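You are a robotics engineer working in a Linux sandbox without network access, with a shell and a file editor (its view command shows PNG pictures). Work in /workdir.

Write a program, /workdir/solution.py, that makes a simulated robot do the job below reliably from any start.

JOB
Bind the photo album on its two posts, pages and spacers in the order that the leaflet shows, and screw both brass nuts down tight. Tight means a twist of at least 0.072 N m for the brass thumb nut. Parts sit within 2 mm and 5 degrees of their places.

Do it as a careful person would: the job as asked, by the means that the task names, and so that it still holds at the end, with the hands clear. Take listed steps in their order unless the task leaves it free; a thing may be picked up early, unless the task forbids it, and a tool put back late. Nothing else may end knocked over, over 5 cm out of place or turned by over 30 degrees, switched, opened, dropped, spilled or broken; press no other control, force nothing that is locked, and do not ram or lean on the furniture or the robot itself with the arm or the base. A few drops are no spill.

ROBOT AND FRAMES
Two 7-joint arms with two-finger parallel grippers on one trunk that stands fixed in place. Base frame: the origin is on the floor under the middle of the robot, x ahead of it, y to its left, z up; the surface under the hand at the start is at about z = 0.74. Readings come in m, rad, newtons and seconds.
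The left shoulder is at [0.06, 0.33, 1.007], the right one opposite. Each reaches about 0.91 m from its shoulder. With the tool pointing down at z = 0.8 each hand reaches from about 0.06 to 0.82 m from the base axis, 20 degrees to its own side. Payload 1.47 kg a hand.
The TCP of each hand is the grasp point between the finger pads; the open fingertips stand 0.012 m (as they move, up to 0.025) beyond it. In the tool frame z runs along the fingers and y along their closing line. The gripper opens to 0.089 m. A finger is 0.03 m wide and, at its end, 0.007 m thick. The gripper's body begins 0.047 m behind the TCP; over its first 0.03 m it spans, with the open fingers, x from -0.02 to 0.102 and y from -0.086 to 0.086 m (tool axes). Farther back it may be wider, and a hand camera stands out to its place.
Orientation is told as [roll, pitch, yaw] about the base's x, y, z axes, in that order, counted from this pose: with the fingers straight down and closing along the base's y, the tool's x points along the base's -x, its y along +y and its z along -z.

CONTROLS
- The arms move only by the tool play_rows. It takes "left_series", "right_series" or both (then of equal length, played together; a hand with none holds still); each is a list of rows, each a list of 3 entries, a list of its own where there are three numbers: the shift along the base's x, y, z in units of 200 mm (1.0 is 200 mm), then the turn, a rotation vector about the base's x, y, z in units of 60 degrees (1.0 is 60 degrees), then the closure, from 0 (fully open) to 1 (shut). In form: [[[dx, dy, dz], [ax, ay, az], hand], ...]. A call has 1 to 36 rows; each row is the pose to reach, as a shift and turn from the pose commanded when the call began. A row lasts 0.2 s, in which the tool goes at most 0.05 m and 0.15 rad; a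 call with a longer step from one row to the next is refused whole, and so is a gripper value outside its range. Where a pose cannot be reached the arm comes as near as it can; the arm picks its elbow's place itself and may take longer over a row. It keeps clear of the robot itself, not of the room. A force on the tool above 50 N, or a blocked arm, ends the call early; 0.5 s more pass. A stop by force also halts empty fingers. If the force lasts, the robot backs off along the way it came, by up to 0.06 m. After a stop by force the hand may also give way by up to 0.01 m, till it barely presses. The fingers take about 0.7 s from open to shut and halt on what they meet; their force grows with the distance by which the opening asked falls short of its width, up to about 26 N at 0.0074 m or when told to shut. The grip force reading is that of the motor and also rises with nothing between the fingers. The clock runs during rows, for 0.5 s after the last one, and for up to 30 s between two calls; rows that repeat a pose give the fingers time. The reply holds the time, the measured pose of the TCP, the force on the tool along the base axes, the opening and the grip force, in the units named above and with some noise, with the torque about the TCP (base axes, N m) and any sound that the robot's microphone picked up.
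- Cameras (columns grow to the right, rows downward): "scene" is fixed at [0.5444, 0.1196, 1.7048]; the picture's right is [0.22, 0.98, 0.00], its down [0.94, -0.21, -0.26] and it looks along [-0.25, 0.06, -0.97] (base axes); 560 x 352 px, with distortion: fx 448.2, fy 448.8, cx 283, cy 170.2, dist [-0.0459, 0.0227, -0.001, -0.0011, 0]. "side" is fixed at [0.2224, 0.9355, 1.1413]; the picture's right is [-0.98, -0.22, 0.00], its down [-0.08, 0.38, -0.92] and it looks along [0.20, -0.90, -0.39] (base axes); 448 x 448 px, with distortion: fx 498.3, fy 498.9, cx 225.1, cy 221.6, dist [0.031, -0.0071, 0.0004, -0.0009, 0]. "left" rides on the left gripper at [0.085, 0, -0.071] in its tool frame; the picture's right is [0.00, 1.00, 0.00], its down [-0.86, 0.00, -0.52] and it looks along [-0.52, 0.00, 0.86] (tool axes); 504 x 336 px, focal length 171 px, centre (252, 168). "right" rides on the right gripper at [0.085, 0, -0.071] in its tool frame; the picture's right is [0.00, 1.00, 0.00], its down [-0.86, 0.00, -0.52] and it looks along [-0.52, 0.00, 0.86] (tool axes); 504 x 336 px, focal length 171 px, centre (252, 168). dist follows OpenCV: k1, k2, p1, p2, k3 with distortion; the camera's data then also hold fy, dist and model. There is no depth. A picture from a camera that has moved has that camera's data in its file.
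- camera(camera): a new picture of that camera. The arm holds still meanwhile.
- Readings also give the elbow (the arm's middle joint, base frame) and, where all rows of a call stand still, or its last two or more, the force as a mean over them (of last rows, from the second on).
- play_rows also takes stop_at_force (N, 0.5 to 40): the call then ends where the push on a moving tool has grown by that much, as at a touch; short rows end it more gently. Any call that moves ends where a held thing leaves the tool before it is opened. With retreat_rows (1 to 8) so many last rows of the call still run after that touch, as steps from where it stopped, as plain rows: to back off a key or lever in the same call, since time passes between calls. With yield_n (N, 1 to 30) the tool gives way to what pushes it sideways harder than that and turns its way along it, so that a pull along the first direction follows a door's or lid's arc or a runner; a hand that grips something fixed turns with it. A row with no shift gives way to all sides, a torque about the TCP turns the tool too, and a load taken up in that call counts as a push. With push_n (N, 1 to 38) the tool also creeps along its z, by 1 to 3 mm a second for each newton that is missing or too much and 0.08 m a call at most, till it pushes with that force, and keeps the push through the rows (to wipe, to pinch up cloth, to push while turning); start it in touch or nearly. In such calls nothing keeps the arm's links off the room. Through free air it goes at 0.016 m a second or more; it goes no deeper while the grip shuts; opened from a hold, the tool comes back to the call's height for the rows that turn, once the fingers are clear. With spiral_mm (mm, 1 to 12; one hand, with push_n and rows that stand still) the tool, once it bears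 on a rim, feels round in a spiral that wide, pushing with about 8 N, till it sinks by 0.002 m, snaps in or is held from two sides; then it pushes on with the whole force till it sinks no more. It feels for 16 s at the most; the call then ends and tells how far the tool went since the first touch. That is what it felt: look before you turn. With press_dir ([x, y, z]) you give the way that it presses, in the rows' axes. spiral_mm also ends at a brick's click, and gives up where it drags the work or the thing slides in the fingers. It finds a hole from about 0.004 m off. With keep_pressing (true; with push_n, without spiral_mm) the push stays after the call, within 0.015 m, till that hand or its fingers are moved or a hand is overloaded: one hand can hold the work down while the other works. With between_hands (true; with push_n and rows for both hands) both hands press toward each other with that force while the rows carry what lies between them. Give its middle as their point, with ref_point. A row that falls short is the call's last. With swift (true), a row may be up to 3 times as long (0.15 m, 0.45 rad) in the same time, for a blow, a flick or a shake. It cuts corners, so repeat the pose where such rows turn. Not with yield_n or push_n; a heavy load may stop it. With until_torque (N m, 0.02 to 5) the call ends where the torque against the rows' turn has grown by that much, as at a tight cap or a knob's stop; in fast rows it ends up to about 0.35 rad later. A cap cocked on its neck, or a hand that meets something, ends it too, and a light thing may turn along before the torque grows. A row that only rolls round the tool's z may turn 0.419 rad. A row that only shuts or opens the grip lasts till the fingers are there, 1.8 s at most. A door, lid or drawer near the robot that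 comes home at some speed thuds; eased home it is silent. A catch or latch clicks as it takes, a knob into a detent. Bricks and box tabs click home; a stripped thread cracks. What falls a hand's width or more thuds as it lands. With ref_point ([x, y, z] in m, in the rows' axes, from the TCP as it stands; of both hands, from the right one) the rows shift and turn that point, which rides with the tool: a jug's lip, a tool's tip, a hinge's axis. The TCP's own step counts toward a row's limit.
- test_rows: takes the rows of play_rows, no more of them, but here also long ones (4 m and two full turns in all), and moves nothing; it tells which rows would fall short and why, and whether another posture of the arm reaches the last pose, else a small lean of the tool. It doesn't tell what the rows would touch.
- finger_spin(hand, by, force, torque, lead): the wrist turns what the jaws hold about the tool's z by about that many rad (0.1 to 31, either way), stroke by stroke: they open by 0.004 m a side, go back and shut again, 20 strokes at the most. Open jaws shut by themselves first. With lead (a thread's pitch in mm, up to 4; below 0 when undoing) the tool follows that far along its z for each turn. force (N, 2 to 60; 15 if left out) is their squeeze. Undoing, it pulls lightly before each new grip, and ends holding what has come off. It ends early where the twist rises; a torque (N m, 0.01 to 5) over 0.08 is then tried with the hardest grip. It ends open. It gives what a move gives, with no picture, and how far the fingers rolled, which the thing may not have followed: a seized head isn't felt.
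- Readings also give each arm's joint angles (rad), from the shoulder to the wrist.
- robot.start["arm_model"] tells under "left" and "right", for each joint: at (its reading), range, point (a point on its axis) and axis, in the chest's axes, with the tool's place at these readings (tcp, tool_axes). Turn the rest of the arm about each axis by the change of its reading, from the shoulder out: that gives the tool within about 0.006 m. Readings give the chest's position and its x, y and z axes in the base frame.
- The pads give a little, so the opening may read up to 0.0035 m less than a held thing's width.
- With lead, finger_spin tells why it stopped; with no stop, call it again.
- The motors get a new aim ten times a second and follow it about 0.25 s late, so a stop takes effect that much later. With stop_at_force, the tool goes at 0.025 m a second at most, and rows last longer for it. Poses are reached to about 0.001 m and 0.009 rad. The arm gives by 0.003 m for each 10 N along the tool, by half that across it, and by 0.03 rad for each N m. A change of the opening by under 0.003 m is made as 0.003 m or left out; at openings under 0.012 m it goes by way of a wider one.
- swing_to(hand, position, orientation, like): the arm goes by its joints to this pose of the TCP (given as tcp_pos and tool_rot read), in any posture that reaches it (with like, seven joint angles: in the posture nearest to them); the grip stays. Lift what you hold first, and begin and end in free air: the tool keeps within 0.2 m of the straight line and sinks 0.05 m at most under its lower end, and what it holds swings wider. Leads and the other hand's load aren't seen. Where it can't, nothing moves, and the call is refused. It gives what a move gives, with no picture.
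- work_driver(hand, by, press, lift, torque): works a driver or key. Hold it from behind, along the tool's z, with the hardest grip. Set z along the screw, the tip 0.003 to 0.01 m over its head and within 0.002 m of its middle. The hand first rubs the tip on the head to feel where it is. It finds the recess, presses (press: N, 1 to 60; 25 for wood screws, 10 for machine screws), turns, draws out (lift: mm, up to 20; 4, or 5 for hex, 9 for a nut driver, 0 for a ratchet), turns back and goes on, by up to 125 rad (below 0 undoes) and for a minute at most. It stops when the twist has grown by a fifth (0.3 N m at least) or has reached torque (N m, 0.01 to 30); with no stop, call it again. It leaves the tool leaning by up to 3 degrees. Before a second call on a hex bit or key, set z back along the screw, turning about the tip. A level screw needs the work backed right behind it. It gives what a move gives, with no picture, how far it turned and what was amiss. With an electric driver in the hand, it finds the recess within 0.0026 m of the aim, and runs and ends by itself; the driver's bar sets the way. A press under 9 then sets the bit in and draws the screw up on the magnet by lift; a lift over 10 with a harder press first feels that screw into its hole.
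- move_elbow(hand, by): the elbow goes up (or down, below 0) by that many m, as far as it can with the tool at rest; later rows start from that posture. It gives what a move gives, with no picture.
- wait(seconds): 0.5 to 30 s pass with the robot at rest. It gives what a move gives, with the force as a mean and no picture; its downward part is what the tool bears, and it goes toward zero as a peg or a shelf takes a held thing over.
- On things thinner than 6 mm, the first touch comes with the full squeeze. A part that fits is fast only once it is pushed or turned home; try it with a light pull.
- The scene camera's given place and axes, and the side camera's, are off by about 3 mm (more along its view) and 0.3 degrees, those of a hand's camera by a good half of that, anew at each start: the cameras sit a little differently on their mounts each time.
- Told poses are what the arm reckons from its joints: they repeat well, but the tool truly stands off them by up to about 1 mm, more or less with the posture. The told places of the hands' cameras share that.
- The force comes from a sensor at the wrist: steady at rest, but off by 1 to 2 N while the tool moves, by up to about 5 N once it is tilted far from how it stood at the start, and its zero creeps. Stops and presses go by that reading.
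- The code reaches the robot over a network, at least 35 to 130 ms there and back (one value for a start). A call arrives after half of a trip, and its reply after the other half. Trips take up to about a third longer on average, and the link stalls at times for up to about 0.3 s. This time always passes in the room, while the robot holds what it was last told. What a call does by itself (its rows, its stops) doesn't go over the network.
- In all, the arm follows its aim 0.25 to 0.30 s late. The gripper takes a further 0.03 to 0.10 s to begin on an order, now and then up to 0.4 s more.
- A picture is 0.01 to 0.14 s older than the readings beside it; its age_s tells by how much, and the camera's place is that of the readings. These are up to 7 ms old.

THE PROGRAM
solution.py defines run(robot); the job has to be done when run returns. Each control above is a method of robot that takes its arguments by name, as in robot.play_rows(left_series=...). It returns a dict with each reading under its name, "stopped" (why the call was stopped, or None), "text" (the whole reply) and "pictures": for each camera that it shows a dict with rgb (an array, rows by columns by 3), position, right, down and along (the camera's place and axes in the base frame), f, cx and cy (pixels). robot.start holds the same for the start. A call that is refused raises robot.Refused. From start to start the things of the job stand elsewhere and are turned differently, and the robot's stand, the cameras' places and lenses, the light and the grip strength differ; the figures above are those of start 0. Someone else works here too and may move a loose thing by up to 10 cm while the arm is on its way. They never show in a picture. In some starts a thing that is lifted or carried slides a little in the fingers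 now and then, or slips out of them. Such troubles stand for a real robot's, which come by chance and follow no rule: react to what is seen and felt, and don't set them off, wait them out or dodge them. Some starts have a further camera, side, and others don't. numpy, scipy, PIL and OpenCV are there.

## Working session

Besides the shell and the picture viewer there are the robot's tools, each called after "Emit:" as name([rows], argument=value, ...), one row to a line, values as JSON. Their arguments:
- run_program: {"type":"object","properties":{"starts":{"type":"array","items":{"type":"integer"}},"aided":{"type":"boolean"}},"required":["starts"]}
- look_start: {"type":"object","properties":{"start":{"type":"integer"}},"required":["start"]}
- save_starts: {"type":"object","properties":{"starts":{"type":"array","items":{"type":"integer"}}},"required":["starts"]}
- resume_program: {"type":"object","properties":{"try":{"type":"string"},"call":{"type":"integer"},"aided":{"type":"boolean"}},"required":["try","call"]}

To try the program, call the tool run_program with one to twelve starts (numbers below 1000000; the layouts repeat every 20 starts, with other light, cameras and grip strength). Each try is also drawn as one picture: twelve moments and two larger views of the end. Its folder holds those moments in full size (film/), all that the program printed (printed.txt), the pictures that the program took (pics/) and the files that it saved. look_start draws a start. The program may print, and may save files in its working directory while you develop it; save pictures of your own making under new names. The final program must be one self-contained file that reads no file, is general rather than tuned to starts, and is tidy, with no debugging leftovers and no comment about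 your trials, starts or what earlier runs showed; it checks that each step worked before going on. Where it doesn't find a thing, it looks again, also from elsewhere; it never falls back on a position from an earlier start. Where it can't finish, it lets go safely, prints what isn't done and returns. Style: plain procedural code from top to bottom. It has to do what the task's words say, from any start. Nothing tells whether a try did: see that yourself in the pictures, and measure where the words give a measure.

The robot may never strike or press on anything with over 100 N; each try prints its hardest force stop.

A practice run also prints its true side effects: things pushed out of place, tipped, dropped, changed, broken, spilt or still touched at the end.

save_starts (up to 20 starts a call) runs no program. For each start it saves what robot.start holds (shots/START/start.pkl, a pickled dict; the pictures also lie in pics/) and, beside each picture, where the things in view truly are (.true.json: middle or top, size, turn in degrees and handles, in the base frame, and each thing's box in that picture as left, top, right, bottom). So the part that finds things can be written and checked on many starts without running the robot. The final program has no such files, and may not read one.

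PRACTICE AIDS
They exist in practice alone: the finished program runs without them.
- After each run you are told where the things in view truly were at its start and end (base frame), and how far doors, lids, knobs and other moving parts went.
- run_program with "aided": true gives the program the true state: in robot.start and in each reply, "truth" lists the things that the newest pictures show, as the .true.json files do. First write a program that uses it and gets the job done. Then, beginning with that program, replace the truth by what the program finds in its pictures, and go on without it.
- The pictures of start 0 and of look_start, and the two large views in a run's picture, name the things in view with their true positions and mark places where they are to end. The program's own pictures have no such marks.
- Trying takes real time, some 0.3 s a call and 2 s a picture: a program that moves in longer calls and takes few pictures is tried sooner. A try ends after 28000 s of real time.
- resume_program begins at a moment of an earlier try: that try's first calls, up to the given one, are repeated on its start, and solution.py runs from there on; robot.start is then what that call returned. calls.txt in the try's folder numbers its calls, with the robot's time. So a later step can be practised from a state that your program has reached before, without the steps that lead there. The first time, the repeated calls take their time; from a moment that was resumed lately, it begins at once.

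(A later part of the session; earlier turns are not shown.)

```bash
cd /workdir && cat src/c_see.py
```

```text
# ---------------------------------------------------------------- pictures

def project(pic, points):
    offset = np.asarray(points, float) - pic["position"]
    depth = np.maximum(offset @ pic["along"], 1e-3)
    x, y = np.clip(offset @ pic["right"] / depth, -4, 4), np.clip(offset @ pic["down"] / depth, -4, 4)
    if "dist" in pic:
        k1, k2, p1, p2, k3 = pic["dist"]
        r = x * x + y * y
        gain = 1 + k1 * r + k2 * r ** 2 + k3 * r ** 3
        x, y = x * gain + 2 * p1 * x * y + p2 * (r + 2 * x * x), y * gain + p1 * (r + 2 * y * y) + 2 * p2 * x * y
    return np.stack([pic["f"] * x + pic["cx"] - 0.5, pic.get("fy", pic["f"]) * y + pic["cy"] - 0.5], -1)


def sample(image, pixels, method=cv2.INTER_LINEAR):
    """An image's values at a two-dimensional array of pixel places; zero outside it."""
    pixels = np.float32(pixels)
    return cv2.remap(image, pixels[..., 0], pixels[..., 1], method)


def grid(centre, half, z, cell):
    """A level grid of points about a centre; rows run along y and columns along x."""
    x, y = (centre[k] + np.arange(-half[k], half[k], cell) for k in (0, 1))
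    return np.stack(np.broadcast_arrays(x[None, :], y[:, None], z), -1)


def free_view(pic, pose, gap):
    """A mask of the pixels of a hand's picture that its own gripper does not hide."""
    mask = np.ones(pic["rgb"].shape[:2], np.float32)
    mask[292:] = 0
    tip, inner = finger_length(gap), gap / 2
    for side in (1, -1):
        for near, far in (((inner - 0.3, inner + 9, tip), (inner - 0.3, inner + 15, tip - 36)),
                          ((inner - 2, inner + 22, tip - 28), (20, 75, -45))):
            corners = [(x, side * y, z) for *ys, z in (near, far) for y in ys for x in (-16, 17)]
            cv2.fillConvexPoly(mask, cv2.convexHull(np.int32(np.round(project(pic, place_of(pose, corners))))), 0)
    return cv2.erode(mask, np.ones((3, 3)))


def white_balance(pic):
    """Gains that give the table, the commonest pale surface in the work area, its grey-green."""
    colours = sample(pic["image"], project(pic, grid((0.48, 0.1), (0.16, 0.6), TABLE, 5 * MM))).reshape(-1, 3)
    pale = (colours.min(1) > 45) & (colours.max(1) < 245) & (np.ptp(colours, axis=1) < 0.3 * colours.max(1))
    colours = colours[pale]
    if len(colours) < 100:
        return np.ones(3)
    greenness = colours[:, 1] / colours[:, 0]
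    table = np.median(colours[greenness > np.median(greenness)], 0)
    return table.mean() / table * [0.985, 1.06, 0.955]


def prepare(camera, reply):
    """A reply's picture with its camera's place corrected, a mask of the free view, and hue and saturation."""
    pic = dict(reply["pictures"][camera], camera=camera, like={})
    pic["image"] = np.float32(pic["rgb"])
    pic["free"] = np.ones(pic["rgb"].shape[:2], np.float32)
    if camera in HANDS:
        pic["tool"] = measured(camera)
        pic["position"] = pic["position"] + pic["tool"][:3, :3] @ state["mount"].get(camera, np.zeros(3))
        pic["free"] = free_view(pic, pic["tool"], opening(camera))
    if camera not in state["balance"]:
        state["balance"][camera] = white_balance(pic)
    balanced = cv2.GaussianBlur(pic["image"], (0, 0), 0.6) * np.float32(state["balance"][camera] / 255)
    pic["hsv"] = cv2.cvtColor(balanced, cv2.COLOR_RGB2HSV)
    return pic


def look(camera):
    return prepare(camera, read(state["robot"].camera(camera=camera)))


def likeness(pic, colour):
    """For each pixel, from 0 to 1, how well it matches one of the COLOURS."""
    if colour not in pic["like"]:
        hue, saturation, value = np.moveaxis(pic["hsv"], 2, 0)
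        middle, spread, low, high = COLOURS[colour]
        terms = (2 - np.abs((hue - middle + 180) % 360 - 180) / spread * 1.5, (saturation - low) / 0.08 + 0.5,
                 (high - saturation) / 0.08 + 0.5, (value - 0.04) / 0.05)
        pic["like"][colour] = np.float32(np.prod(np.clip(terms, 0, 1), 0))
    return pic["like"][colour]


# ---------------------------------------------------------------- finding things roughly: templates

def template(part):
    """Patches (colour, x range, y range, weight) in a part's frame; a perfect match scores about 1."""
    plate, colour = PLATE[kind_of(part)], colour_of(part)
    (tail, head), half = plate["x"], plate["half"]
    if part in PAGES:
        tail = -22
    patches = [(colour, tail + 1, head - 1, 1 - half, half - 1, 0.7 if part in PAGES else 1.0),
               (colour, head + 1.5, head + 6, -half, half, -0.25),
               (colour, tail, head, half + 1.5, half + 6, -0.25), (colour, tail, head, -half - 6, -half - 1.5, -0.25)]
    if part in PAGES:
        return patches + [(colour, -114, -106, TAB[part] - 5, TAB[part] + 5, 0.2), ("plain", -99, -27, -22, 22, -0.25),
                          ("plain", -26, -22.5, -25, 25, 0.15), ("plain", -100, -26, 23, 26, 0.05),
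                          ("plain", -100, -26, -26, -23, 0.05)]
    patches.append((colour, tail - 6, tail - 1.5, -half, half, -0.25))
    if part == "cover":
        patches += [("pink", -50, -38, -7, 7, 0.2), ("teal", -84, -72, -19, 19, -0.4)]
    if part == "back":
        patches += [("pink", -60, -34, -7, 7, -0.6), ("plain", -84, -10, -19, 19, -1.0)]
    return patches


def match(pic, patches, layer, points, yaws):
    """The best score, and its yaw, of a template laid at each point of a grid."""
    cell = (points[0, 1, 0] - points[0, 0, 0]) / MM
    pixels = project(pic, points)
    free = sample(pic["free"], pixels)
    size = int(np.hypot(np.abs([p[1:3] for p in patches]).max(), np.abs([p[3:5] for p in patches]).max()) / cell) + 1
    steps = np.arange(-size, size + 1) * cell
    layers = {name: sample(layer(pic, name), pixels) * free for name in {p[0] for p in patches}}
    scores = np.zeros((len(yaws),) + free.shape, np.float32)
    for score, yaw in zip(scores, yaws):
        x = steps[None, :] * np.cos(yaw) + steps[:, None] * np.sin(yaw)
        y = steps[:, None] * np.cos(yaw) - steps[None, :] * np.sin(yaw)
        for name, values in layers.items():
            kernel = np.zeros(x.shape, np.float32)
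            for _, x0, x1, y0, y1, weight in (p for p in patches if p[0] == name):
                inside = (np.clip(np.minimum(x - x0, x1 - x) / cell + 0.5, 0, 1)
                          * np.clip(np.minimum(y - y0, y1 - y) / cell + 0.5, 0, 1))
                kernel += weight * inside / inside.sum()
            score += cv2.filter2D(values, -1, kernel, borderType=cv2.BORDER_CONSTANT)
    return scores.max(0), np.asarray(yaws)[scores.argmax(0)]


def search(pic, part, z, centre=(0.48, 0.1), half=(0.3, 0.56), cell=2.5 * MM, yaws=None):
    """The likeliest poses of a part that lies at height z, each with its score, the best first."""
    if yaws is None:
        yaws = np.radians(np.arange(-90, 90, 7.5) if part in ("spacer", "back") else np.arange(-180, 180, 7.5))
    points = grid(centre, half, z + PLATE[kind_of(part)]["thick"] * MM, cell)
    score, yaw = match(pic, template(part), likeness, points, yaws)
    found = []
    while len(found) < 5 and score.max() > 0.35:
        best = np.unravel_index(score.argmax(), score.shape)
        found.append((float(score[best]), flat([*points[best][:2], z], yaw[best])))
        score[np.linalg.norm(points - points[best], axis=2) < 0.022] = 0
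    return found


# ---------------------------------------------------------------- finding things exactly: edges

def line(a, b, outward, count):
    """Edge samples along a line: rows of point (mm), direction and outward direction."""
    a, b = np.array(a, float), np.array(b, float)
    points = a + (b - a) * (np.arange(count)[:, None] + 0.5) / count
    return np.hstack([points, np.tile(np.r_[(b - a) / np.linalg.norm(b - a), outward], (count, 1))])


def arc(centre, radius, angles):
    outward = np.stack([np.cos(angles), np.sin(angles), 0 * angles], 1)
    return np.hstack([centre + radius * outward, np.cross(UP, outward), outward])


def plate_edges(part, eye):
    """The outline of a part's plain plate as seen from eye (mm, in its frame)."""
    plate = PLATE[kind_of(part)]
    (tail, head), half, top = plate["x"], plate["half"], plate["thick"]
    z = -plate["under"] if eye[0] > head else top
    edges = [line((head, 4 - half, z), (head, half - 4, z), (1, 0, 0), 20)]
    if part in PAGES:
        tail = -23
    else:
        z = 0 if eye[0] < tail else top
        edges.append(line((tail, 4 - half, z), (tail, half - 4, z), (-1, 0, 0), 16))
    for side in (1, -1):
        z = 0 if side * eye[1] > half else top
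        edges.append(line((tail + 3, side * half, z), (head - 3, side * half, z), (0, side, 0), 8 + (head - tail) // 6))
    return np.vstack(edges)


def hole_edges(part):
    top = PLATE[kind_of(part)]["thick"]
    return np.vstack([arc((0, side * POST_Y, top), HOLE_RADIUS, np.arange(12) * PI / 6) for side in (1, -1)])


def post_edges(eye, bottom):
    """The outlines of both posts, from a height (mm) up to their tips."""
    edges = []
    for side in (1, -1):
        centre = np.array([0, side * POST_Y, 0])
        facing = np.arctan2(eye[1] - centre[1], eye[0] - centre[0])
        for outward in (np.array([-np.sin(facing), np.cos(facing), 0]) * way for way in (1, -1)):
            foot = centre + POST_RADIUS * outward
            edges.append(line(foot + bottom * UP, foot + (POST_TOP - 1) * UP, outward, 8))
        edges.append(arc(centre + (POST_TOP - 1) * UP, POST_RADIUS, facing + PI + np.linspace(-1.1, 1.1, 5)))
    return np.vstack(edges)


def find_edges(pic, pose, edges, span, colour):
    """Search span pixels across each edge: for where a colour ends, or without one for the sharpest change.

    Returns the pixel found, the edge's normal in the picture, and whether it is in view and was found.
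    """
    pixels = project(pic, place_of(pose, edges[:, :3]))
    along = project(pic, place_of(pose, edges[:, :3] + 0.1 * edges[:, 3:6])) - pixels
    normal = along[:, ::-1] * [1, -1] / (np.linalg.norm(along, axis=1, keepdims=True) + 1e-9)
    outward = project(pic, place_of(pose, edges[:, :3] + 0.1 * edges[:, 6:9])) - pixels
    normal *= np.where((normal * outward).sum(1) < 0, -1, 1)[:, None]
    steps = np.arange(-span - 2, span + 2.01, 0.25)
    path = pixels[:, None] + normal[:, None] * steps[None, :, None]
    if colour:
        slope = -gaussian_filter1d(sample(likeness(pic, colour), path), 4, axis=1, order=1, mode="nearest") * 30
    else:
        slope = gaussian_filter1d(sample(pic["image"], path, cv2.INTER_CUBIC), 2.5, axis=1, order=1, mode="nearest")
        slope = np.linalg.norm(slope, axis=2)
    peak = (slope * (1 - 0.3 * (steps / span) ** 2))[:, 8:-8].argmax(1) + 8
    before, top, after = (slope[np.arange(len(peak)), peak + k] for k in (-1, 0, 1))
    offset = steps[peak] + 0.25 * np.clip((before - after) / (2 * (before - 2 * top + after) - 1e-9), -2, 2)
    seen = sample(pic["free"], path[:, [len(steps) // 2 - 6, len(steps) // 2 + 6]]).min(1) > 0.99
    return pixels + normal * offset[:, None], normal, seen, seen & (top > 1.0) & (peak > 8) & (peak < len(steps) - 9)


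def fit(pics, pose, edges_from, spread, spans, colour=None):
    """Move a pose till the edges that edges_from(eye) lists lie on those in the pictures.

    spread tells how far it may be off: x, y, z in mm and three turns in degrees, in its own frame.
    Returns the pose and the share of the edges in view that agree with it.
    """
    def moved(change):
        return pose @ frame(change[:3] * MM, rotation(np.radians(change[3:])))

    def misses(change):
        return np.concatenate([((project(pic, place_of(moved(change), edges[:, :3])) - pixel) * normal).sum(1)[found]
                               for pic, edges, (pixel, normal, _, found) in views])

    change, prior = np.zeros(6), 1 / np.square(np.maximum(spread, 1e-3))
    for span in spans:
        views = []
        for pic in pics:
            edges = edges_from(place_of(np.linalg.inv(moved(change)), pic["position"] / MM) / MM)
            views.append((pic, edges, find_edges(pic, moved(change), edges, span, colour)))
        for _ in range(3):
            miss = misses(change)
            jacobian = np.stack([(misses(change + 0.01 * axis) - miss) / 0.01 for axis in np.eye(6)], 1)
            weighted = jacobian.T / (1 + (miss / (0.25 * span)) ** 2)
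            change -= np.linalg.solve(weighted @ jacobian + np.diag(prior), weighted @ miss + prior * change)
    seen = sum(view[2][2].sum() for view in views)
    return moved(change), (np.abs(misses(change)) < 0.9).sum() / max(seen, 0.5 * sum(len(view[1]) for view in views))


def calibrate(hand, pic):
    """Find how the camera sits on its mount from where it sees the open fingers."""
    edges = np.vstack([edge for side in (1, -1) for edge in (
        line((14.6, side * 52.3, 9.5), (14.6, side * 52.3, -3), (0, side, 0), 10),
        line((10.6, side * 44.8, 11.05), (-11.8, side * 44.8, 11.05), (0, -side, 0), 14),
        line((-14.8, side * 44.8, 8), (-14.8, side * 44.8, -17), (0, -side, 0), 12),
        line((14.6, side * 47.3, 11.05), (14.6, side * 51.3, 11.05), (0, 0, 1), 3))])
    nominal = frame(pic["position"], pic["tool"][:3, :3]) @ frame([-0.085, 0, 0.071])
    whole = dict(pic, free=np.ones_like(pic["free"]))
    fingers, share = fit([whole], nominal, lambda eye: edges, (3, 3, 3, 0, 0, 0), (7, 5, 3, 2, 1.5, 1.5))
    if share > 0.75:
        state["mount"][hand] = -(np.linalg.inv(nominal) @ fingers)[:3, 3]
    return share > 0.75


def hide(pic, part, pose):
    """A picture in which what a flat part covers no longer counts as in view."""
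    plate = PLATE[kind_of(part)]
    corners = [(x, y, z) for x in plate["x"] for y in (-plate["half"], plate["half"])
               for z in (-plate["under"], plate["thick"])]
    mask = np.ones_like(pic["free"])
    cv2.fillConvexPoly(mask, cv2.convexHull(np.int32(np.round(project(pic, place_of(pose, corners))))), 0)
    return dict(pic, free=pic["free"] * cv2.erode(mask, np.ones((5, 5))))


def part_edges(part, eye):
    if part == "back":
        return np.vstack([plate_edges(part, eye), post_edges(eye, 12)])
    return np.vstack([plate_edges(part, eye), hole_edges(part)])


def fit_plate(pics, part, pose, spread):
    """A flat part's exact pose from a rough one, and how well the pictures agree."""
    pose, rough = fit(pics, pose, lambda eye: plate_edges(part, eye), spread, (8, 5, 3), colour_of(part))
    fits = [fit(pics, pose @ frame([shift * MM, 0, 0]), lambda eye: part_edges(part, eye), np.minimum(spread, 2),
                (2.5, 1.5, 1.5)) for shift in (0, -1.5, 1.5)]
    pose, share = max(fits, key=lambda result: result[1])
    return pose, min(share, rough + 0.3)


def fit_held(pic, part, hold, spread):
    """A held part's pose in the tool's frame, and how well the picture agrees. The pads centre and square it."""
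    squared = frame([hold[0, 3], 0, hold[2, 3]], rotation([0, np.arcsin(hold[2, 0]) * -1, 0]) @ np.diag([1.0, -1.0, -1.0]))
    fits = [fit([pic], pic["tool"] @ squared @ frame([0, 0, drop * MM], rotation([roll, 0, 0])),
                lambda eye: part_edges(part, eye), (spread, 0.2, 1.5 + spread, 3, 2, 0.3), (4, 2.5, 1.5, 1.5))
            for drop, roll in ((0, 0), (0, 0.07), (0, -0.07), (-2.5, 0), (2.5, 0))]
    pose, share = max(fits, key=lambda result: result[1])
    return np.linalg.inv(pic["tool"]) @ pose, share


def stack_height(parts):
    """The height (mm) of the album with these parts on its back."""
    return sum(PLATE[kind_of(part)]["thick"] + PLATE[kind_of(part)]["under"] for part in ["back", *parts])


def fit_album(pics, pose):
    """The album's exact pose, from its posts and the back's end, and how well the pictures agree."""
    def edges(eye):
        return np.vstack([post_edges(eye, stack_height(state["stack"]) + 1),
                          line((13, -26, 0), (13, 26, 0), (1, 0, 0), 24)])

    start = flat([pose[0, 3], pose[1, 3], TABLE], yaw_of(pose))
    return max((fit(pics, start @ frame([shift * MM, 0, 0]), edges, (2, 2, 0.5, 0, 0, 3), (4, 2.5, 1.5, 1.5))
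                for shift in (0, -1.5, 1.5)), key=lambda result: result[1])
```

```bash
cd /workdir && cat src/d_find.py src/e_stack.py
```

```text
# ---------------------------------------------------------------- looking for the flat parts

def over(pose, x, z=TRAVEL):
    """The tool above a point x mm along a part, closing across it, with its camera on the spine's side."""
    return tool([*place_of(pose, (x, 0, 0))[:2], z], yaw_of(pose) + PI)


def reversed_pose(part, pose):
    return pose @ flat([sum(PLATE[kind_of(part)]["x"]) * MM, 0, 0], PI)


def shows_posts(pic, pose):
    """From 0 to 1, how much brass there is where an album at this pose has the tops of its posts."""
    points = [[(0, side * POST_Y, z) for z in np.linspace(POST_TOP - 6, POST_TOP, 4)] for side in (1, -1)]
    pixels = project(pic, place_of(flat([*pose[:2, 3], TABLE], yaw_of(pose)), points))
    return sample(cv2.dilate(likeness(pic, "brass"), np.ones((3, 3))), pixels).mean()


def survey(shift=0.0):
    """Pictures of the whole work place, from both hands and from above."""
    for hand, y in (("left", 0.32), ("right", -0.12)):
        rise(hand)
        state["gap"][hand] = FULL_GAP
        swing(hand, tool([0.44 + shift, y, TABLE + 0.24], PI, 0.3))
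        set_gap(hand, FULL_GAP)
    state["survey"] = [look(hand) for hand in HANDS] + [look("scene")]


def candidates(part, z):
    """Rough poses of a part in the survey's pictures, the likeliest first."""
    hits = [(score - 0.15 * (pic["camera"] == "scene"), pose)
            for pic in state["survey"] for score, pose in search(pic, part, z)]
    merged = []
    for score, pose in sorted(hits, key=lambda hit: -hit[0]):
        twin = [entry for entry in merged if apart(entry[1][:3, 3], pose[:3, 3]) < 0.016]
        if twin:
            twin[0][0] += 0.3 * score
        else:
            merged.append([score, pose])
    return [pose for score, pose in sorted(merged, key=lambda entry: -entry[0]) if score > 0.45]


def is_bound(pose):
    return bool(state["stack"]) and apart(pose[:3, 3], state["album"][:3, 3]) < 0.008


def centre_on(hand, part, rough, bound=False):
    """Bring the camera over the holes or posts of a part that is near a rough pose.

    Returns the picture and the part's pose in it, or None if no such part is in view.
    """
    for _ in range(4):
        travel(hand, over(rough, -60, TRAVEL + 0.015))
        pic = look(hand)
        hits = search(pic, part, rough[2, 3], rough[:3, 3], (0.13, 0.13), 2 * MM)
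        hits = [(score - 2 * apart(pose[:3, 3], rough[:3, 3]), pose) for score, hit in hits if score > 0.5
                for pose in ([hit, reversed_pose(part, hit)] if part in ("spacer", "back") else [hit])
                if bound or not (part == "spacer" and is_bound(pose))]
        if not hits:
            return None
        if part == "back":
            pose = max(hits, key=lambda hit: hit[0] + shows_posts(pic, hit[1]))[1]
        else:
            pose = max(hits, key=lambda hit: hit[0] + 0.02 * np.cos(yaw_of(hit[1]) - yaw_of(rough)))[1]
        if apart(pose[:3, 3], rough[:3, 3]) < 0.015 and abs(wrap(yaw_of(pose) - yaw_of(rough))) < 0.25:
            return pic, pose
        rough = pose
    return None


def find_part(hand, part, rough):
    """The exact pose of a loose part, from two close pictures; None if it is not near the rough pose."""
    found = centre_on(hand, part, rough)
    if not found:
        return None
    above, pose = found
    pose, _ = fit_plate([above], part, pose, (4, 4, 0, 0, 0, 5))
    move(hand, over(pose, -25, TRAVEL - 0.005))
    pics, eye = [above, look(hand)], above["position"]
    starts = [frame(eye + (pose[:3, 3] - eye) * (z - eye[2]) / (pose[2, 3] - eye[2]), pose[:3, :3])
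              for z in ((TABLE,) if part == "back" else (RIBS, BOARD, TABLE))]
    pose, share = max((fit_plate(pics, part, start, (3, 3, 2, 1, 1, 4)) for start in starts), key=lambda result: result[1])
    return pose if share > 0.6 else None


def locate(part):
    """Find a loose part exactly. Returns the hand that is over it, and its pose."""
    for shift in (None, 0.0, -0.08, 0.05):
        if shift is not None:
            survey(shift)
        places = [state["lost"].pop(part)] if part in state["lost"] else []
        places += [pose for pose in candidates(part, TABLE if part == "back" else RIBS)
                   if not any(apart(pose[:3, 3], gone[:3, 3]) < 0.015 for gone in state["taken"] if shift is None)
                   and not (part == "spacer" and is_bound(pose))]
        for rough in places[:3]:
            if part == "spacer" and np.cos(yaw_of(rough)) < 0:
                rough = reversed_pose(part, rough)
            hand = nearer_hand(rough[:3, 3])
            pose = find_part(hand, part, rough)
            if pose is not None:
                return hand, pose
    raise Failed("it was not found")


# ---------------------------------------------------------------- stacking

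def move_album(hand, album, goal):
    """Take the album by its two posts, and set it down at another pose."""
    width = 2 * (POST_Y + POST_RADIUS)
    tips = TABLE + max(stack_height(state["stack"]) + 1.5, 15) * MM
    grasp(hand, over(album, 0, tips + finger_length(width) * MM), width + 0.5, 12)
    z = state["aim"][hand][2, 3]
    carry(hand, over(goal, 0, z + 0.006), z + 0.026)
    lower(hand, z - 0.002, 1.5)
    let_go(hand)


def pick_part(hand, part, pose):
    """Take a flat part by its edges. Returns its pose in the tool's frame."""
    grip = PLATE[kind_of(part)]["grip"]
    underside = place_of(pose, (grip, 0, 0))[2]
    floor = BOARD if underside > BOARD - 2.5 * MM else TABLE
    tips = max(underside - 3.5 * MM, floor + 0.6 * MM)
    grasp(hand, over(pose, grip, tips + finger_length(56) * MM), 56, floor=tips < floor + 2 * MM)
    hold, _ = fit_held(look(hand), part, np.linalg.inv(measured(hand)) @ pose, 0.5)
    return hold


def thread_on(hand, part, hold):
    """Carry a held part to the album, lower its holes over the posts and let it go."""
    under = PLATE[kind_of(part)]["under"]

    def holding_at(x, y, z):
        return state["album"] @ frame(np.array([x, y, z + under]) * MM) @ np.linalg.inv(hold)

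    for attempt, (x, y) in enumerate(((0, 0), (0.9, 0), (-0.9, 0), (0, 0), (0, 0.9), (0, -0.9), (1.8, 0), (-1.8, 0))):
        if attempt % 3 == 0:
            view = holding_at(-40, 0, POST_TOP + 9)
            carry(hand, view, view[2, 3])
            pic = look(hand)
            hold, _ = fit_held(pic, part, hold, 0.5 + attempt / 3)
            album, share = fit_album([hide(pic, part, pic["tool"] @ hold)], state["album"])
            if share < 0.5:
                raise Failed("the album is not where it was")
            state["album"] = album
        above = holding_at(x, y, POST_TOP + 4)
        move(hand, above, step=12)
        if not lower(hand, above[2, 3] - 0.010, 1.2):
            lower(hand, holding_at(0, 0, stack_height(state["stack"]) + 3)[2, 3], 2.5)
            let_go(hand)
            return
        rise(hand, above[2, 3] + 0.002, step=3)
    raise Failed("the holes did not go over the posts")


def is_seated(hand, part):
    """Whether a part lies flat on the stack with the posts through its holes."""
    seat = state["album"] @ frame([0, 0, (stack_height(state["stack"]) + PLATE[kind_of(part)]["under"]) * MM])
    pics = []
    for x in (-10, -55):
        travel(hand, over(seat, x, TRAVEL + 0.005))
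        pics.append(look(hand))
    pose, share = fit(pics, seat, lambda eye: plate_edges(part, eye), (2, 2, 3, 2, 2, 3), (5, 3, 2), colour_of(part))
    offset = np.linalg.inv(seat) @ pose
    note('seated', part, _show(offset), share, [shows_posts(pic, seat) for pic in pics])
    return share > 0.4 and np.abs(offset[:3, 3]).max() < 3 * MM and abs(yaw_of(offset)) < 0.07


def add_part(part):
    hand, pose = locate(part)
    hold = pick_part(hand, part, pose)
    state["taken"].append(pose)
    thread_on(hand, part, hold)
    if not is_seated(hand, part):
        print(part, "NOT seated")
    state["stack"].append(part)
```

```bash
cd /workdir && for f in dev/ehead.py dev/e1.py dev/e2.py dev/trace.py dev/tail.py dev/off.py dev/sheet.py tmp/tr.py; do echo "### $f"; cat $f; done
```

```text
### dev/ehead.py

def start_up(robot):
    start=robot.start
    state.update(robot=robot, now=start, model=start["arm_model"], mount={}, balance={}, stack=[], lost={}, taken=[], gap={h:FULL_GAP for h in HANDS})
    state["aim"]={h:measured(h) for h in HANDS}
    for h in HANDS: calibrate(h, prepare(h,start))
### dev/e1.py

def start_up(robot):
    start=robot.start
    state.update(robot=robot, now=start, model=start["arm_model"], mount={}, balance={}, stack=[], lost={}, taken=[], gap={h:FULL_GAP for h in HANDS})
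    state["aim"]={h:measured(h) for h in HANDS}
    for h in HANDS: calibrate(h, prepare(h,start))

def run(robot):
    start_up(robot)
    survey()
    tr=state['now']['truth']
    pb=[t for t in tr if t['name']=='album page board'][0]['centre']
    g=pb[1]-0.21
    target=flat([min(pb[0],0.06+np.sqrt(0.67**2-(g+0.33)**2)),g,TABLE],0)
    hand,back=locate('back')
    move_album(hand,back,target)
    state['album']=find_part(hand,'back',target)
    for part in ORDER: add_part(part)
    park('left'); park('right'); look('scene')
### dev/e2.py

def start_up(robot):
    start=robot.start
    state.update(robot=robot, now=start, model=start["arm_model"], mount={}, balance={}, stack=[], lost={}, taken=[], gap={h:FULL_GAP for h in HANDS})
    state["aim"]={h:measured(h) for h in HANDS}
    for h in HANDS: calibrate(h, prepare(h,start))

def resume_up(robot):
    start=robot.start
    note(list(start))
    state.update(robot=robot, now=dict(start), mount={}, balance={}, stack=list(ORDER), lost={}, taken=[], gap={h:FULL_GAP for h in HANDS})
    state['model']=start.get('arm_model')
    state["aim"]={h:measured(h) for h in HANDS}

def run(robot):
    resume_up(robot)
    h='right'
    look('scene')
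    album=flat([0.5408,0.1242,TABLE],0)
    nut=np.array([0.475,-0.070,BOARD])
    travel(h,tool([nut[0]-0.045,nut[1],0.81],PI)); look(h)
    for _ in range(2):
        try:
            grasp(h,tool([nut[0],nut[1],BOARD+0.003+finger_length(15)*MM],PI),15,12); break
        except Failed:
            travel(h,tool([nut[0]-0.045,nut[1],0.85],PI)); look(h)
            nut=np.array([t[1]['centre'] for t in true_poses('nut') if t[1]['tilt']<10][0]); travel(h,tool([nut[0]-0.045,nut[1],0.81],PI)); look(h)
    look(h)
    z=state['aim'][h][2,3]+0.003+(TABLE+0.040-BOARD)
    post=place_of(album,(0,-18,0))
    carry(h,tool([post[0]-0.04,post[1],z+0.004],PI),z+0.004); look(h)
    move(h,tool([post[0],post[1],z],PI),step=10); look(h)
    t=lower(h,z-0.012,1); look(h)
    print('touch',t,(z-0.003-measured(h)[2,3])*1e3)
    for k in range(5):
        r=read(robot.finger_spin(hand=h,by=12.0,force=15,lead=0.8,torque=0.05))
        print(r['stopped'],r['right_tcp_pos'],r['right_width'])
        look(h); print([t[1] for t in true_poses('nut')],true_poses('back')[0][1]['yaw'])
### dev/trace.py
TRACE=['locate','is_seated','thread_on','centre_on','fit_album','calibrate','grasp','fit_held','find_part','fit_nut','find_board','examine_nut','held_nut']
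### dev/tail.py


# ======== development recorder ========
import pickle, traceback, time
np.set_printoptions(precision=2, suppress=True, linewidth=200)
_NAME={'blue':'lake page','red':'poppies page','orange':'sunset page','green':'daisies page','spacer':'spacer strip','cover':'album cover','back':'album back'}
_PICS=[]; _LOG=[]; _print=print
def note(*a):
    _LOG.append('# '+' '.join(str(x) for x in a))
def print(*a):
    note('PRINT',*a); _print(*a)
def _brief(r,h):
    return f"p{(np.array(r[h+'_tcp_pos'])*1e3).round(1).tolist()} r{r[h+'_tool_rot']} F{r[h+'_ft_force']} T{r[h+'_wrist_torque']} w{r[h+'_width']*1e3:.1f} g{r[h+'_grasp_force']} j3={r[h+'_joint angles'][2]:.2f} j7={r[h+'_joint angles'][6]:.2f}"
class _Proxy:
    def __init__(s,robot): s._r=robot; s.start=robot.start; s.Refused=robot.Refused; s.n=0
    def __getattr__(s,name):
        def call(**k):
            import sys
            f=sys._getframe(1); chain=[]
            while f and len(chain)<6:
                if f.f_code.co_name not in ('play','run','<listcomp>','<genexpr>','wrapped'): chain.append(f.f_code.co_name)
                if f.f_code.co_name=='run': break
                f=f.f_back
            tag='<'.join(chain)
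            s.n+=1
            try: r=getattr(s._r,name)(**k)
            except Exception as e:
                _LOG.append(f'{s.n} {name} {tag} REFUSED {e}'); raise
            r0=r; r={**state['now'],**r}
            if name=='camera' and not _PICS: _LOG.append(str(list(r0))+r0['text'][:600])
            h=k.get('hand') or ('left' if 'left_series' in k else 'right' if 'right_series' in k else None)
            opts={a:b for a,b in k.items() if not a.endswith('_series') and a not in ('hand','like','position','orientation')}
            line=f"{s.n} t{r['clock']:.1f} {name} {tag} {opts or ''}"
            if h: line+=f" {h[0].upper()} "+_brief(r,h)
            if name=='play_rows' and not r['stopped']:
                g=state['aim'][h][:3,3]+np.array(k[h+'_series'][-1][0])*0.2; line+=f" E{((np.array(r[h+'_tcp_pos'])-g)*1e3).round(1).tolist()}"
            if name=='camera':
                line+=f" PIC{len(_PICS)}"
                _PICS.append(dict(tag=f"{s.n} {tag}",cam=k['camera'],pic=r['pictures'][k['camera']],state={a:b for a,b in r.items() if a!='pictures'},
                    mount=dict(state.get('mount',{})),balance=dict(state.get('balance',{})),album=state.get('album'),stack=list(state.get('stack',[]))))
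            if r['stopped']: line+=' STOP:'+r['stopped'][:160]
            _LOG.append(line)
            if name!='camera':
                for l in r['text'].split('\n'):
                    if l.strip() and not l.startswith(('left_','right_','chest','clock','stops so','left joints','right joints')) and not (r['stopped'] and r['stopped'][:30] in l): _LOG.append('      > '+l[:400])
            return r0
        return call
def true_poses(part):
    tr=state['now'].get('truth') or []
    out=[]
    for t in tr:
        if t['name']==_NAME.get(part,'brass thumb nut'):
            off={'page':52,'spacer':0,'cover':47,'back':47}.get(kind_of(part),0)
            T=flat(t['centre'],np.radians(t['yaw']+90)); out.append((flat(place_of(T,(off,0,0)),yaw_of(T)),t))
    return out
def _show(p): return f"{(p[:3,3]*1e3).round(1).tolist()} yaw {np.degrees(yaw_of(p)):.1f} lean {np.degrees(lean_of(p)):.1f}"
def _fmt(x):
    if isinstance(x,np.ndarray) and x.shape==(4,4): return _show(x)
    if isinstance(x,(tuple,list)): return '('+', '.join(_fmt(y) for y in x)+')'
    if isinstance(x,dict): return 'pic' if 'rgb' in x else '{'+', '.join(f'{a}: {_fmt(b)}' for a,b in x.items())+'}'
    if isinstance(x,(float,np.floating)): return f'{x:.4g}'
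    if isinstance(x,np.ndarray): return str(x.round(4).tolist()) if x.size<10 else 'array'
    return str(x)[:40]
def _trace(name):
    fn=globals().get(name)
    if not fn: return
    def wrapped(*a,**k):
        try: r=fn(*a,**k)
        except Failed as e:
            note(name,[x for x in a if isinstance(x,str)],'FAILED',e); raise
        parts=[x for x in a if isinstance(x,str) and x in _NAME] or (['nut'] if 'nut' in name else ['back'] if 'album' in name else [])
        p=r[0] if isinstance(r,tuple) and len(r) else r
        extra=''
        if parts and isinstance(p,np.ndarray) and p.shape==(4,4) and true_poses(parts[0]):
            T,t=min(true_poses(parts[0]),key=lambda q: apart(q[0][:3,3],p[:3,3]))
            extra=f" | true {_show(T)} tilt {t['tilt']}"
        note(name,[x for x in a if isinstance(x,str)],'->',_fmt(r)+extra)
        return r
    globals()[name]=wrapped
for _n in TRACE: _trace(_n)
_run=run
def run(robot):
    t0=time.process_time()
    try: _run(_Proxy(robot))
    except Exception:
        _LOG.append(traceback.format_exc()); _print(traceback.format_exc()[-1200:])
    _print('clock %.0f cpu %.0f pics %d'%(state['now']['clock'],time.process_time()-t0,len(_PICS)))
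    open('log.txt','w').write('\n'.join(_LOG)+'\n')
    pickle.dump(_PICS,open('pics.pkl','wb'))
### dev/off.py
"""offline harness: exec src, load recorded pictures"""
import sys,glob,pickle,time,os
sys.path.insert(0,'/workdir/dev')
for f in sorted(glob.glob('/workdir/src/[a-z]_*.py')): exec(compile(open(f).read(),f,'exec'))
from sheet import sheet
np.set_printoptions(precision=2,suppress=True,linewidth=200)
NAME={'blue':'lake page','red':'poppies page','orange':'sunset page','green':'daisies page','spacer':'spacer strip','cover':'album cover','back':'album back'}
_c={}
def rec(run):
    if run not in _c:
        if len(_c)>3: _c.clear()
        _c[run]=pickle.load(open(f'/workdir/runs/{run}/pics.pkl','rb'))
    return _c[run]
def get(run,k):
    P=rec(run)[k]
    state.update(now=P['state'],mount=P['mount'],balance=dict(P['balance']),album=P.get('album'),stack=P.get('stack'))
    return prepare(P['cam'],{'pictures':{P['cam']:P['pic']}})
def tposes(part):
    out=[]
    for t in state['now'].get('truth') or []:
        if t['name']==NAME.get(part,'brass thumb nut'):
            off={'page':52,'spacer':0,'cover':47,'back':47}.get(kind_of(part),0)
            T=flat(t['centre'],np.radians(t['yaw']+90)); out.append((flat(place_of(T,(off,0,0)),yaw_of(T)),t))
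    return out
def crop(pic,box,s=5,marks=(),gain=1.0):
    x0,y0,x1,y1=[int(v) for v in box]
    im=cv2.copyMakeBorder(pic['rgb'],200,200,200,200,cv2.BORDER_CONSTANT)[y0+200:y1+200,x0+200:x1+200]
    im=np.uint8(np.clip(255*(im/255.)**(1/gain),0,255))
    im=cv2.resize(im,None,fx=s,fy=s,interpolation=cv2.INTER_CUBIC)
    for pts,col in marks:
        for p in project(pic,pts).reshape(-1,2):
            cv2.circle(im,(int(((p[0]-x0+0.5)*s-0.5)*16),int(((p[1]-y0+0.5)*s-0.5)*16)),14,col,-1,cv2.LINE_AA,4)
    return im
def around(pic,point,w,h):
    c=project(pic,point); return (c[0]-w/2,c[1]-h/2,c[0]-w/2+w,c[1]-h/2+h)
def show(p): return f"{(p[:3,3]*1e3).round(1).tolist()} yaw {np.degrees(yaw_of(p)):.1f} roll {np.degrees(p[2,1]):.1f} pitch {np.degrees(-p[2,0]):.1f}"
def eye_of(pic,pose): return place_of(np.linalg.inv(pose),pic['position']/MM)/MM
### dev/sheet.py
import sys,pickle,cv2,numpy as np
def sheet(ims,cols,out,scale=1.0):
    ims=[cv2.resize(i,None,fx=scale,fy=scale,interpolation=cv2.INTER_CUBIC if scale>1 else cv2.INTER_AREA) for i in ims]
    H=max(i.shape[0] for i in ims);W=max(i.shape[1] for i in ims)
    ims=[np.pad(i,((0,H-i.shape[0]),(0,W-i.shape[1]),(0,0))) for i in ims]
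    while len(ims)%cols: ims.append(ims[0]*0)
    cv2.imwrite(out,np.vstack([np.hstack(ims[k:k+cols]) for k in range(0,len(ims),cols)])[...,::-1])
if __name__=='__main__':
    P=pickle.load(open(sys.argv[1]+'/pics.pkl','rb'))
    idx=eval(sys.argv[2]); 
    ims=[]
    for i in idx:
        im=P[i]['pic']['rgb'].copy(); cv2.putText(im,f"{i} {P[i]['tag']}",(3,330),0,0.4,(255,255,0),1); ims.append(im)
    sheet(ims,int(sys.argv[3]),'/workdir/tmp/a.png',float(sys.argv[4]))
### tmp/tr.py
import pickle,json
def load(i): return pickle.load(open(f'/workdir/shots/{i}/start.pkl','rb'))
def truth(i):
    s=load(i);T={}
    for c in s['pictures']:
        for k,t in enumerate(json.load(open(f'/workdir/shots/{i}/pics/000_{c}.true.json'))['things']):
            T[(t['name'],tuple(t['centre']))]=t
    return [T[k] for k in sorted(T)]
if __name__=='__main__':
  for i in range(20):
    T=truth(i)
    def g(n): return [ (*t['centre'][:2],t['yaw']) for t in T if t['name']==n]
    print(i,'back',g('album back'),'cb',g('album cover board'),'pb',g('album page board'),'lf',g('photo album leaflet'),'lake',g('lake page'))
    print('      nuts',[(t['centre'],t['tilt'],t['yaw']) for t in T if 'nut' in t['name']], set(t['name'] for t in T)-set(t['name'] for t in truth(0)),len(T))
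```

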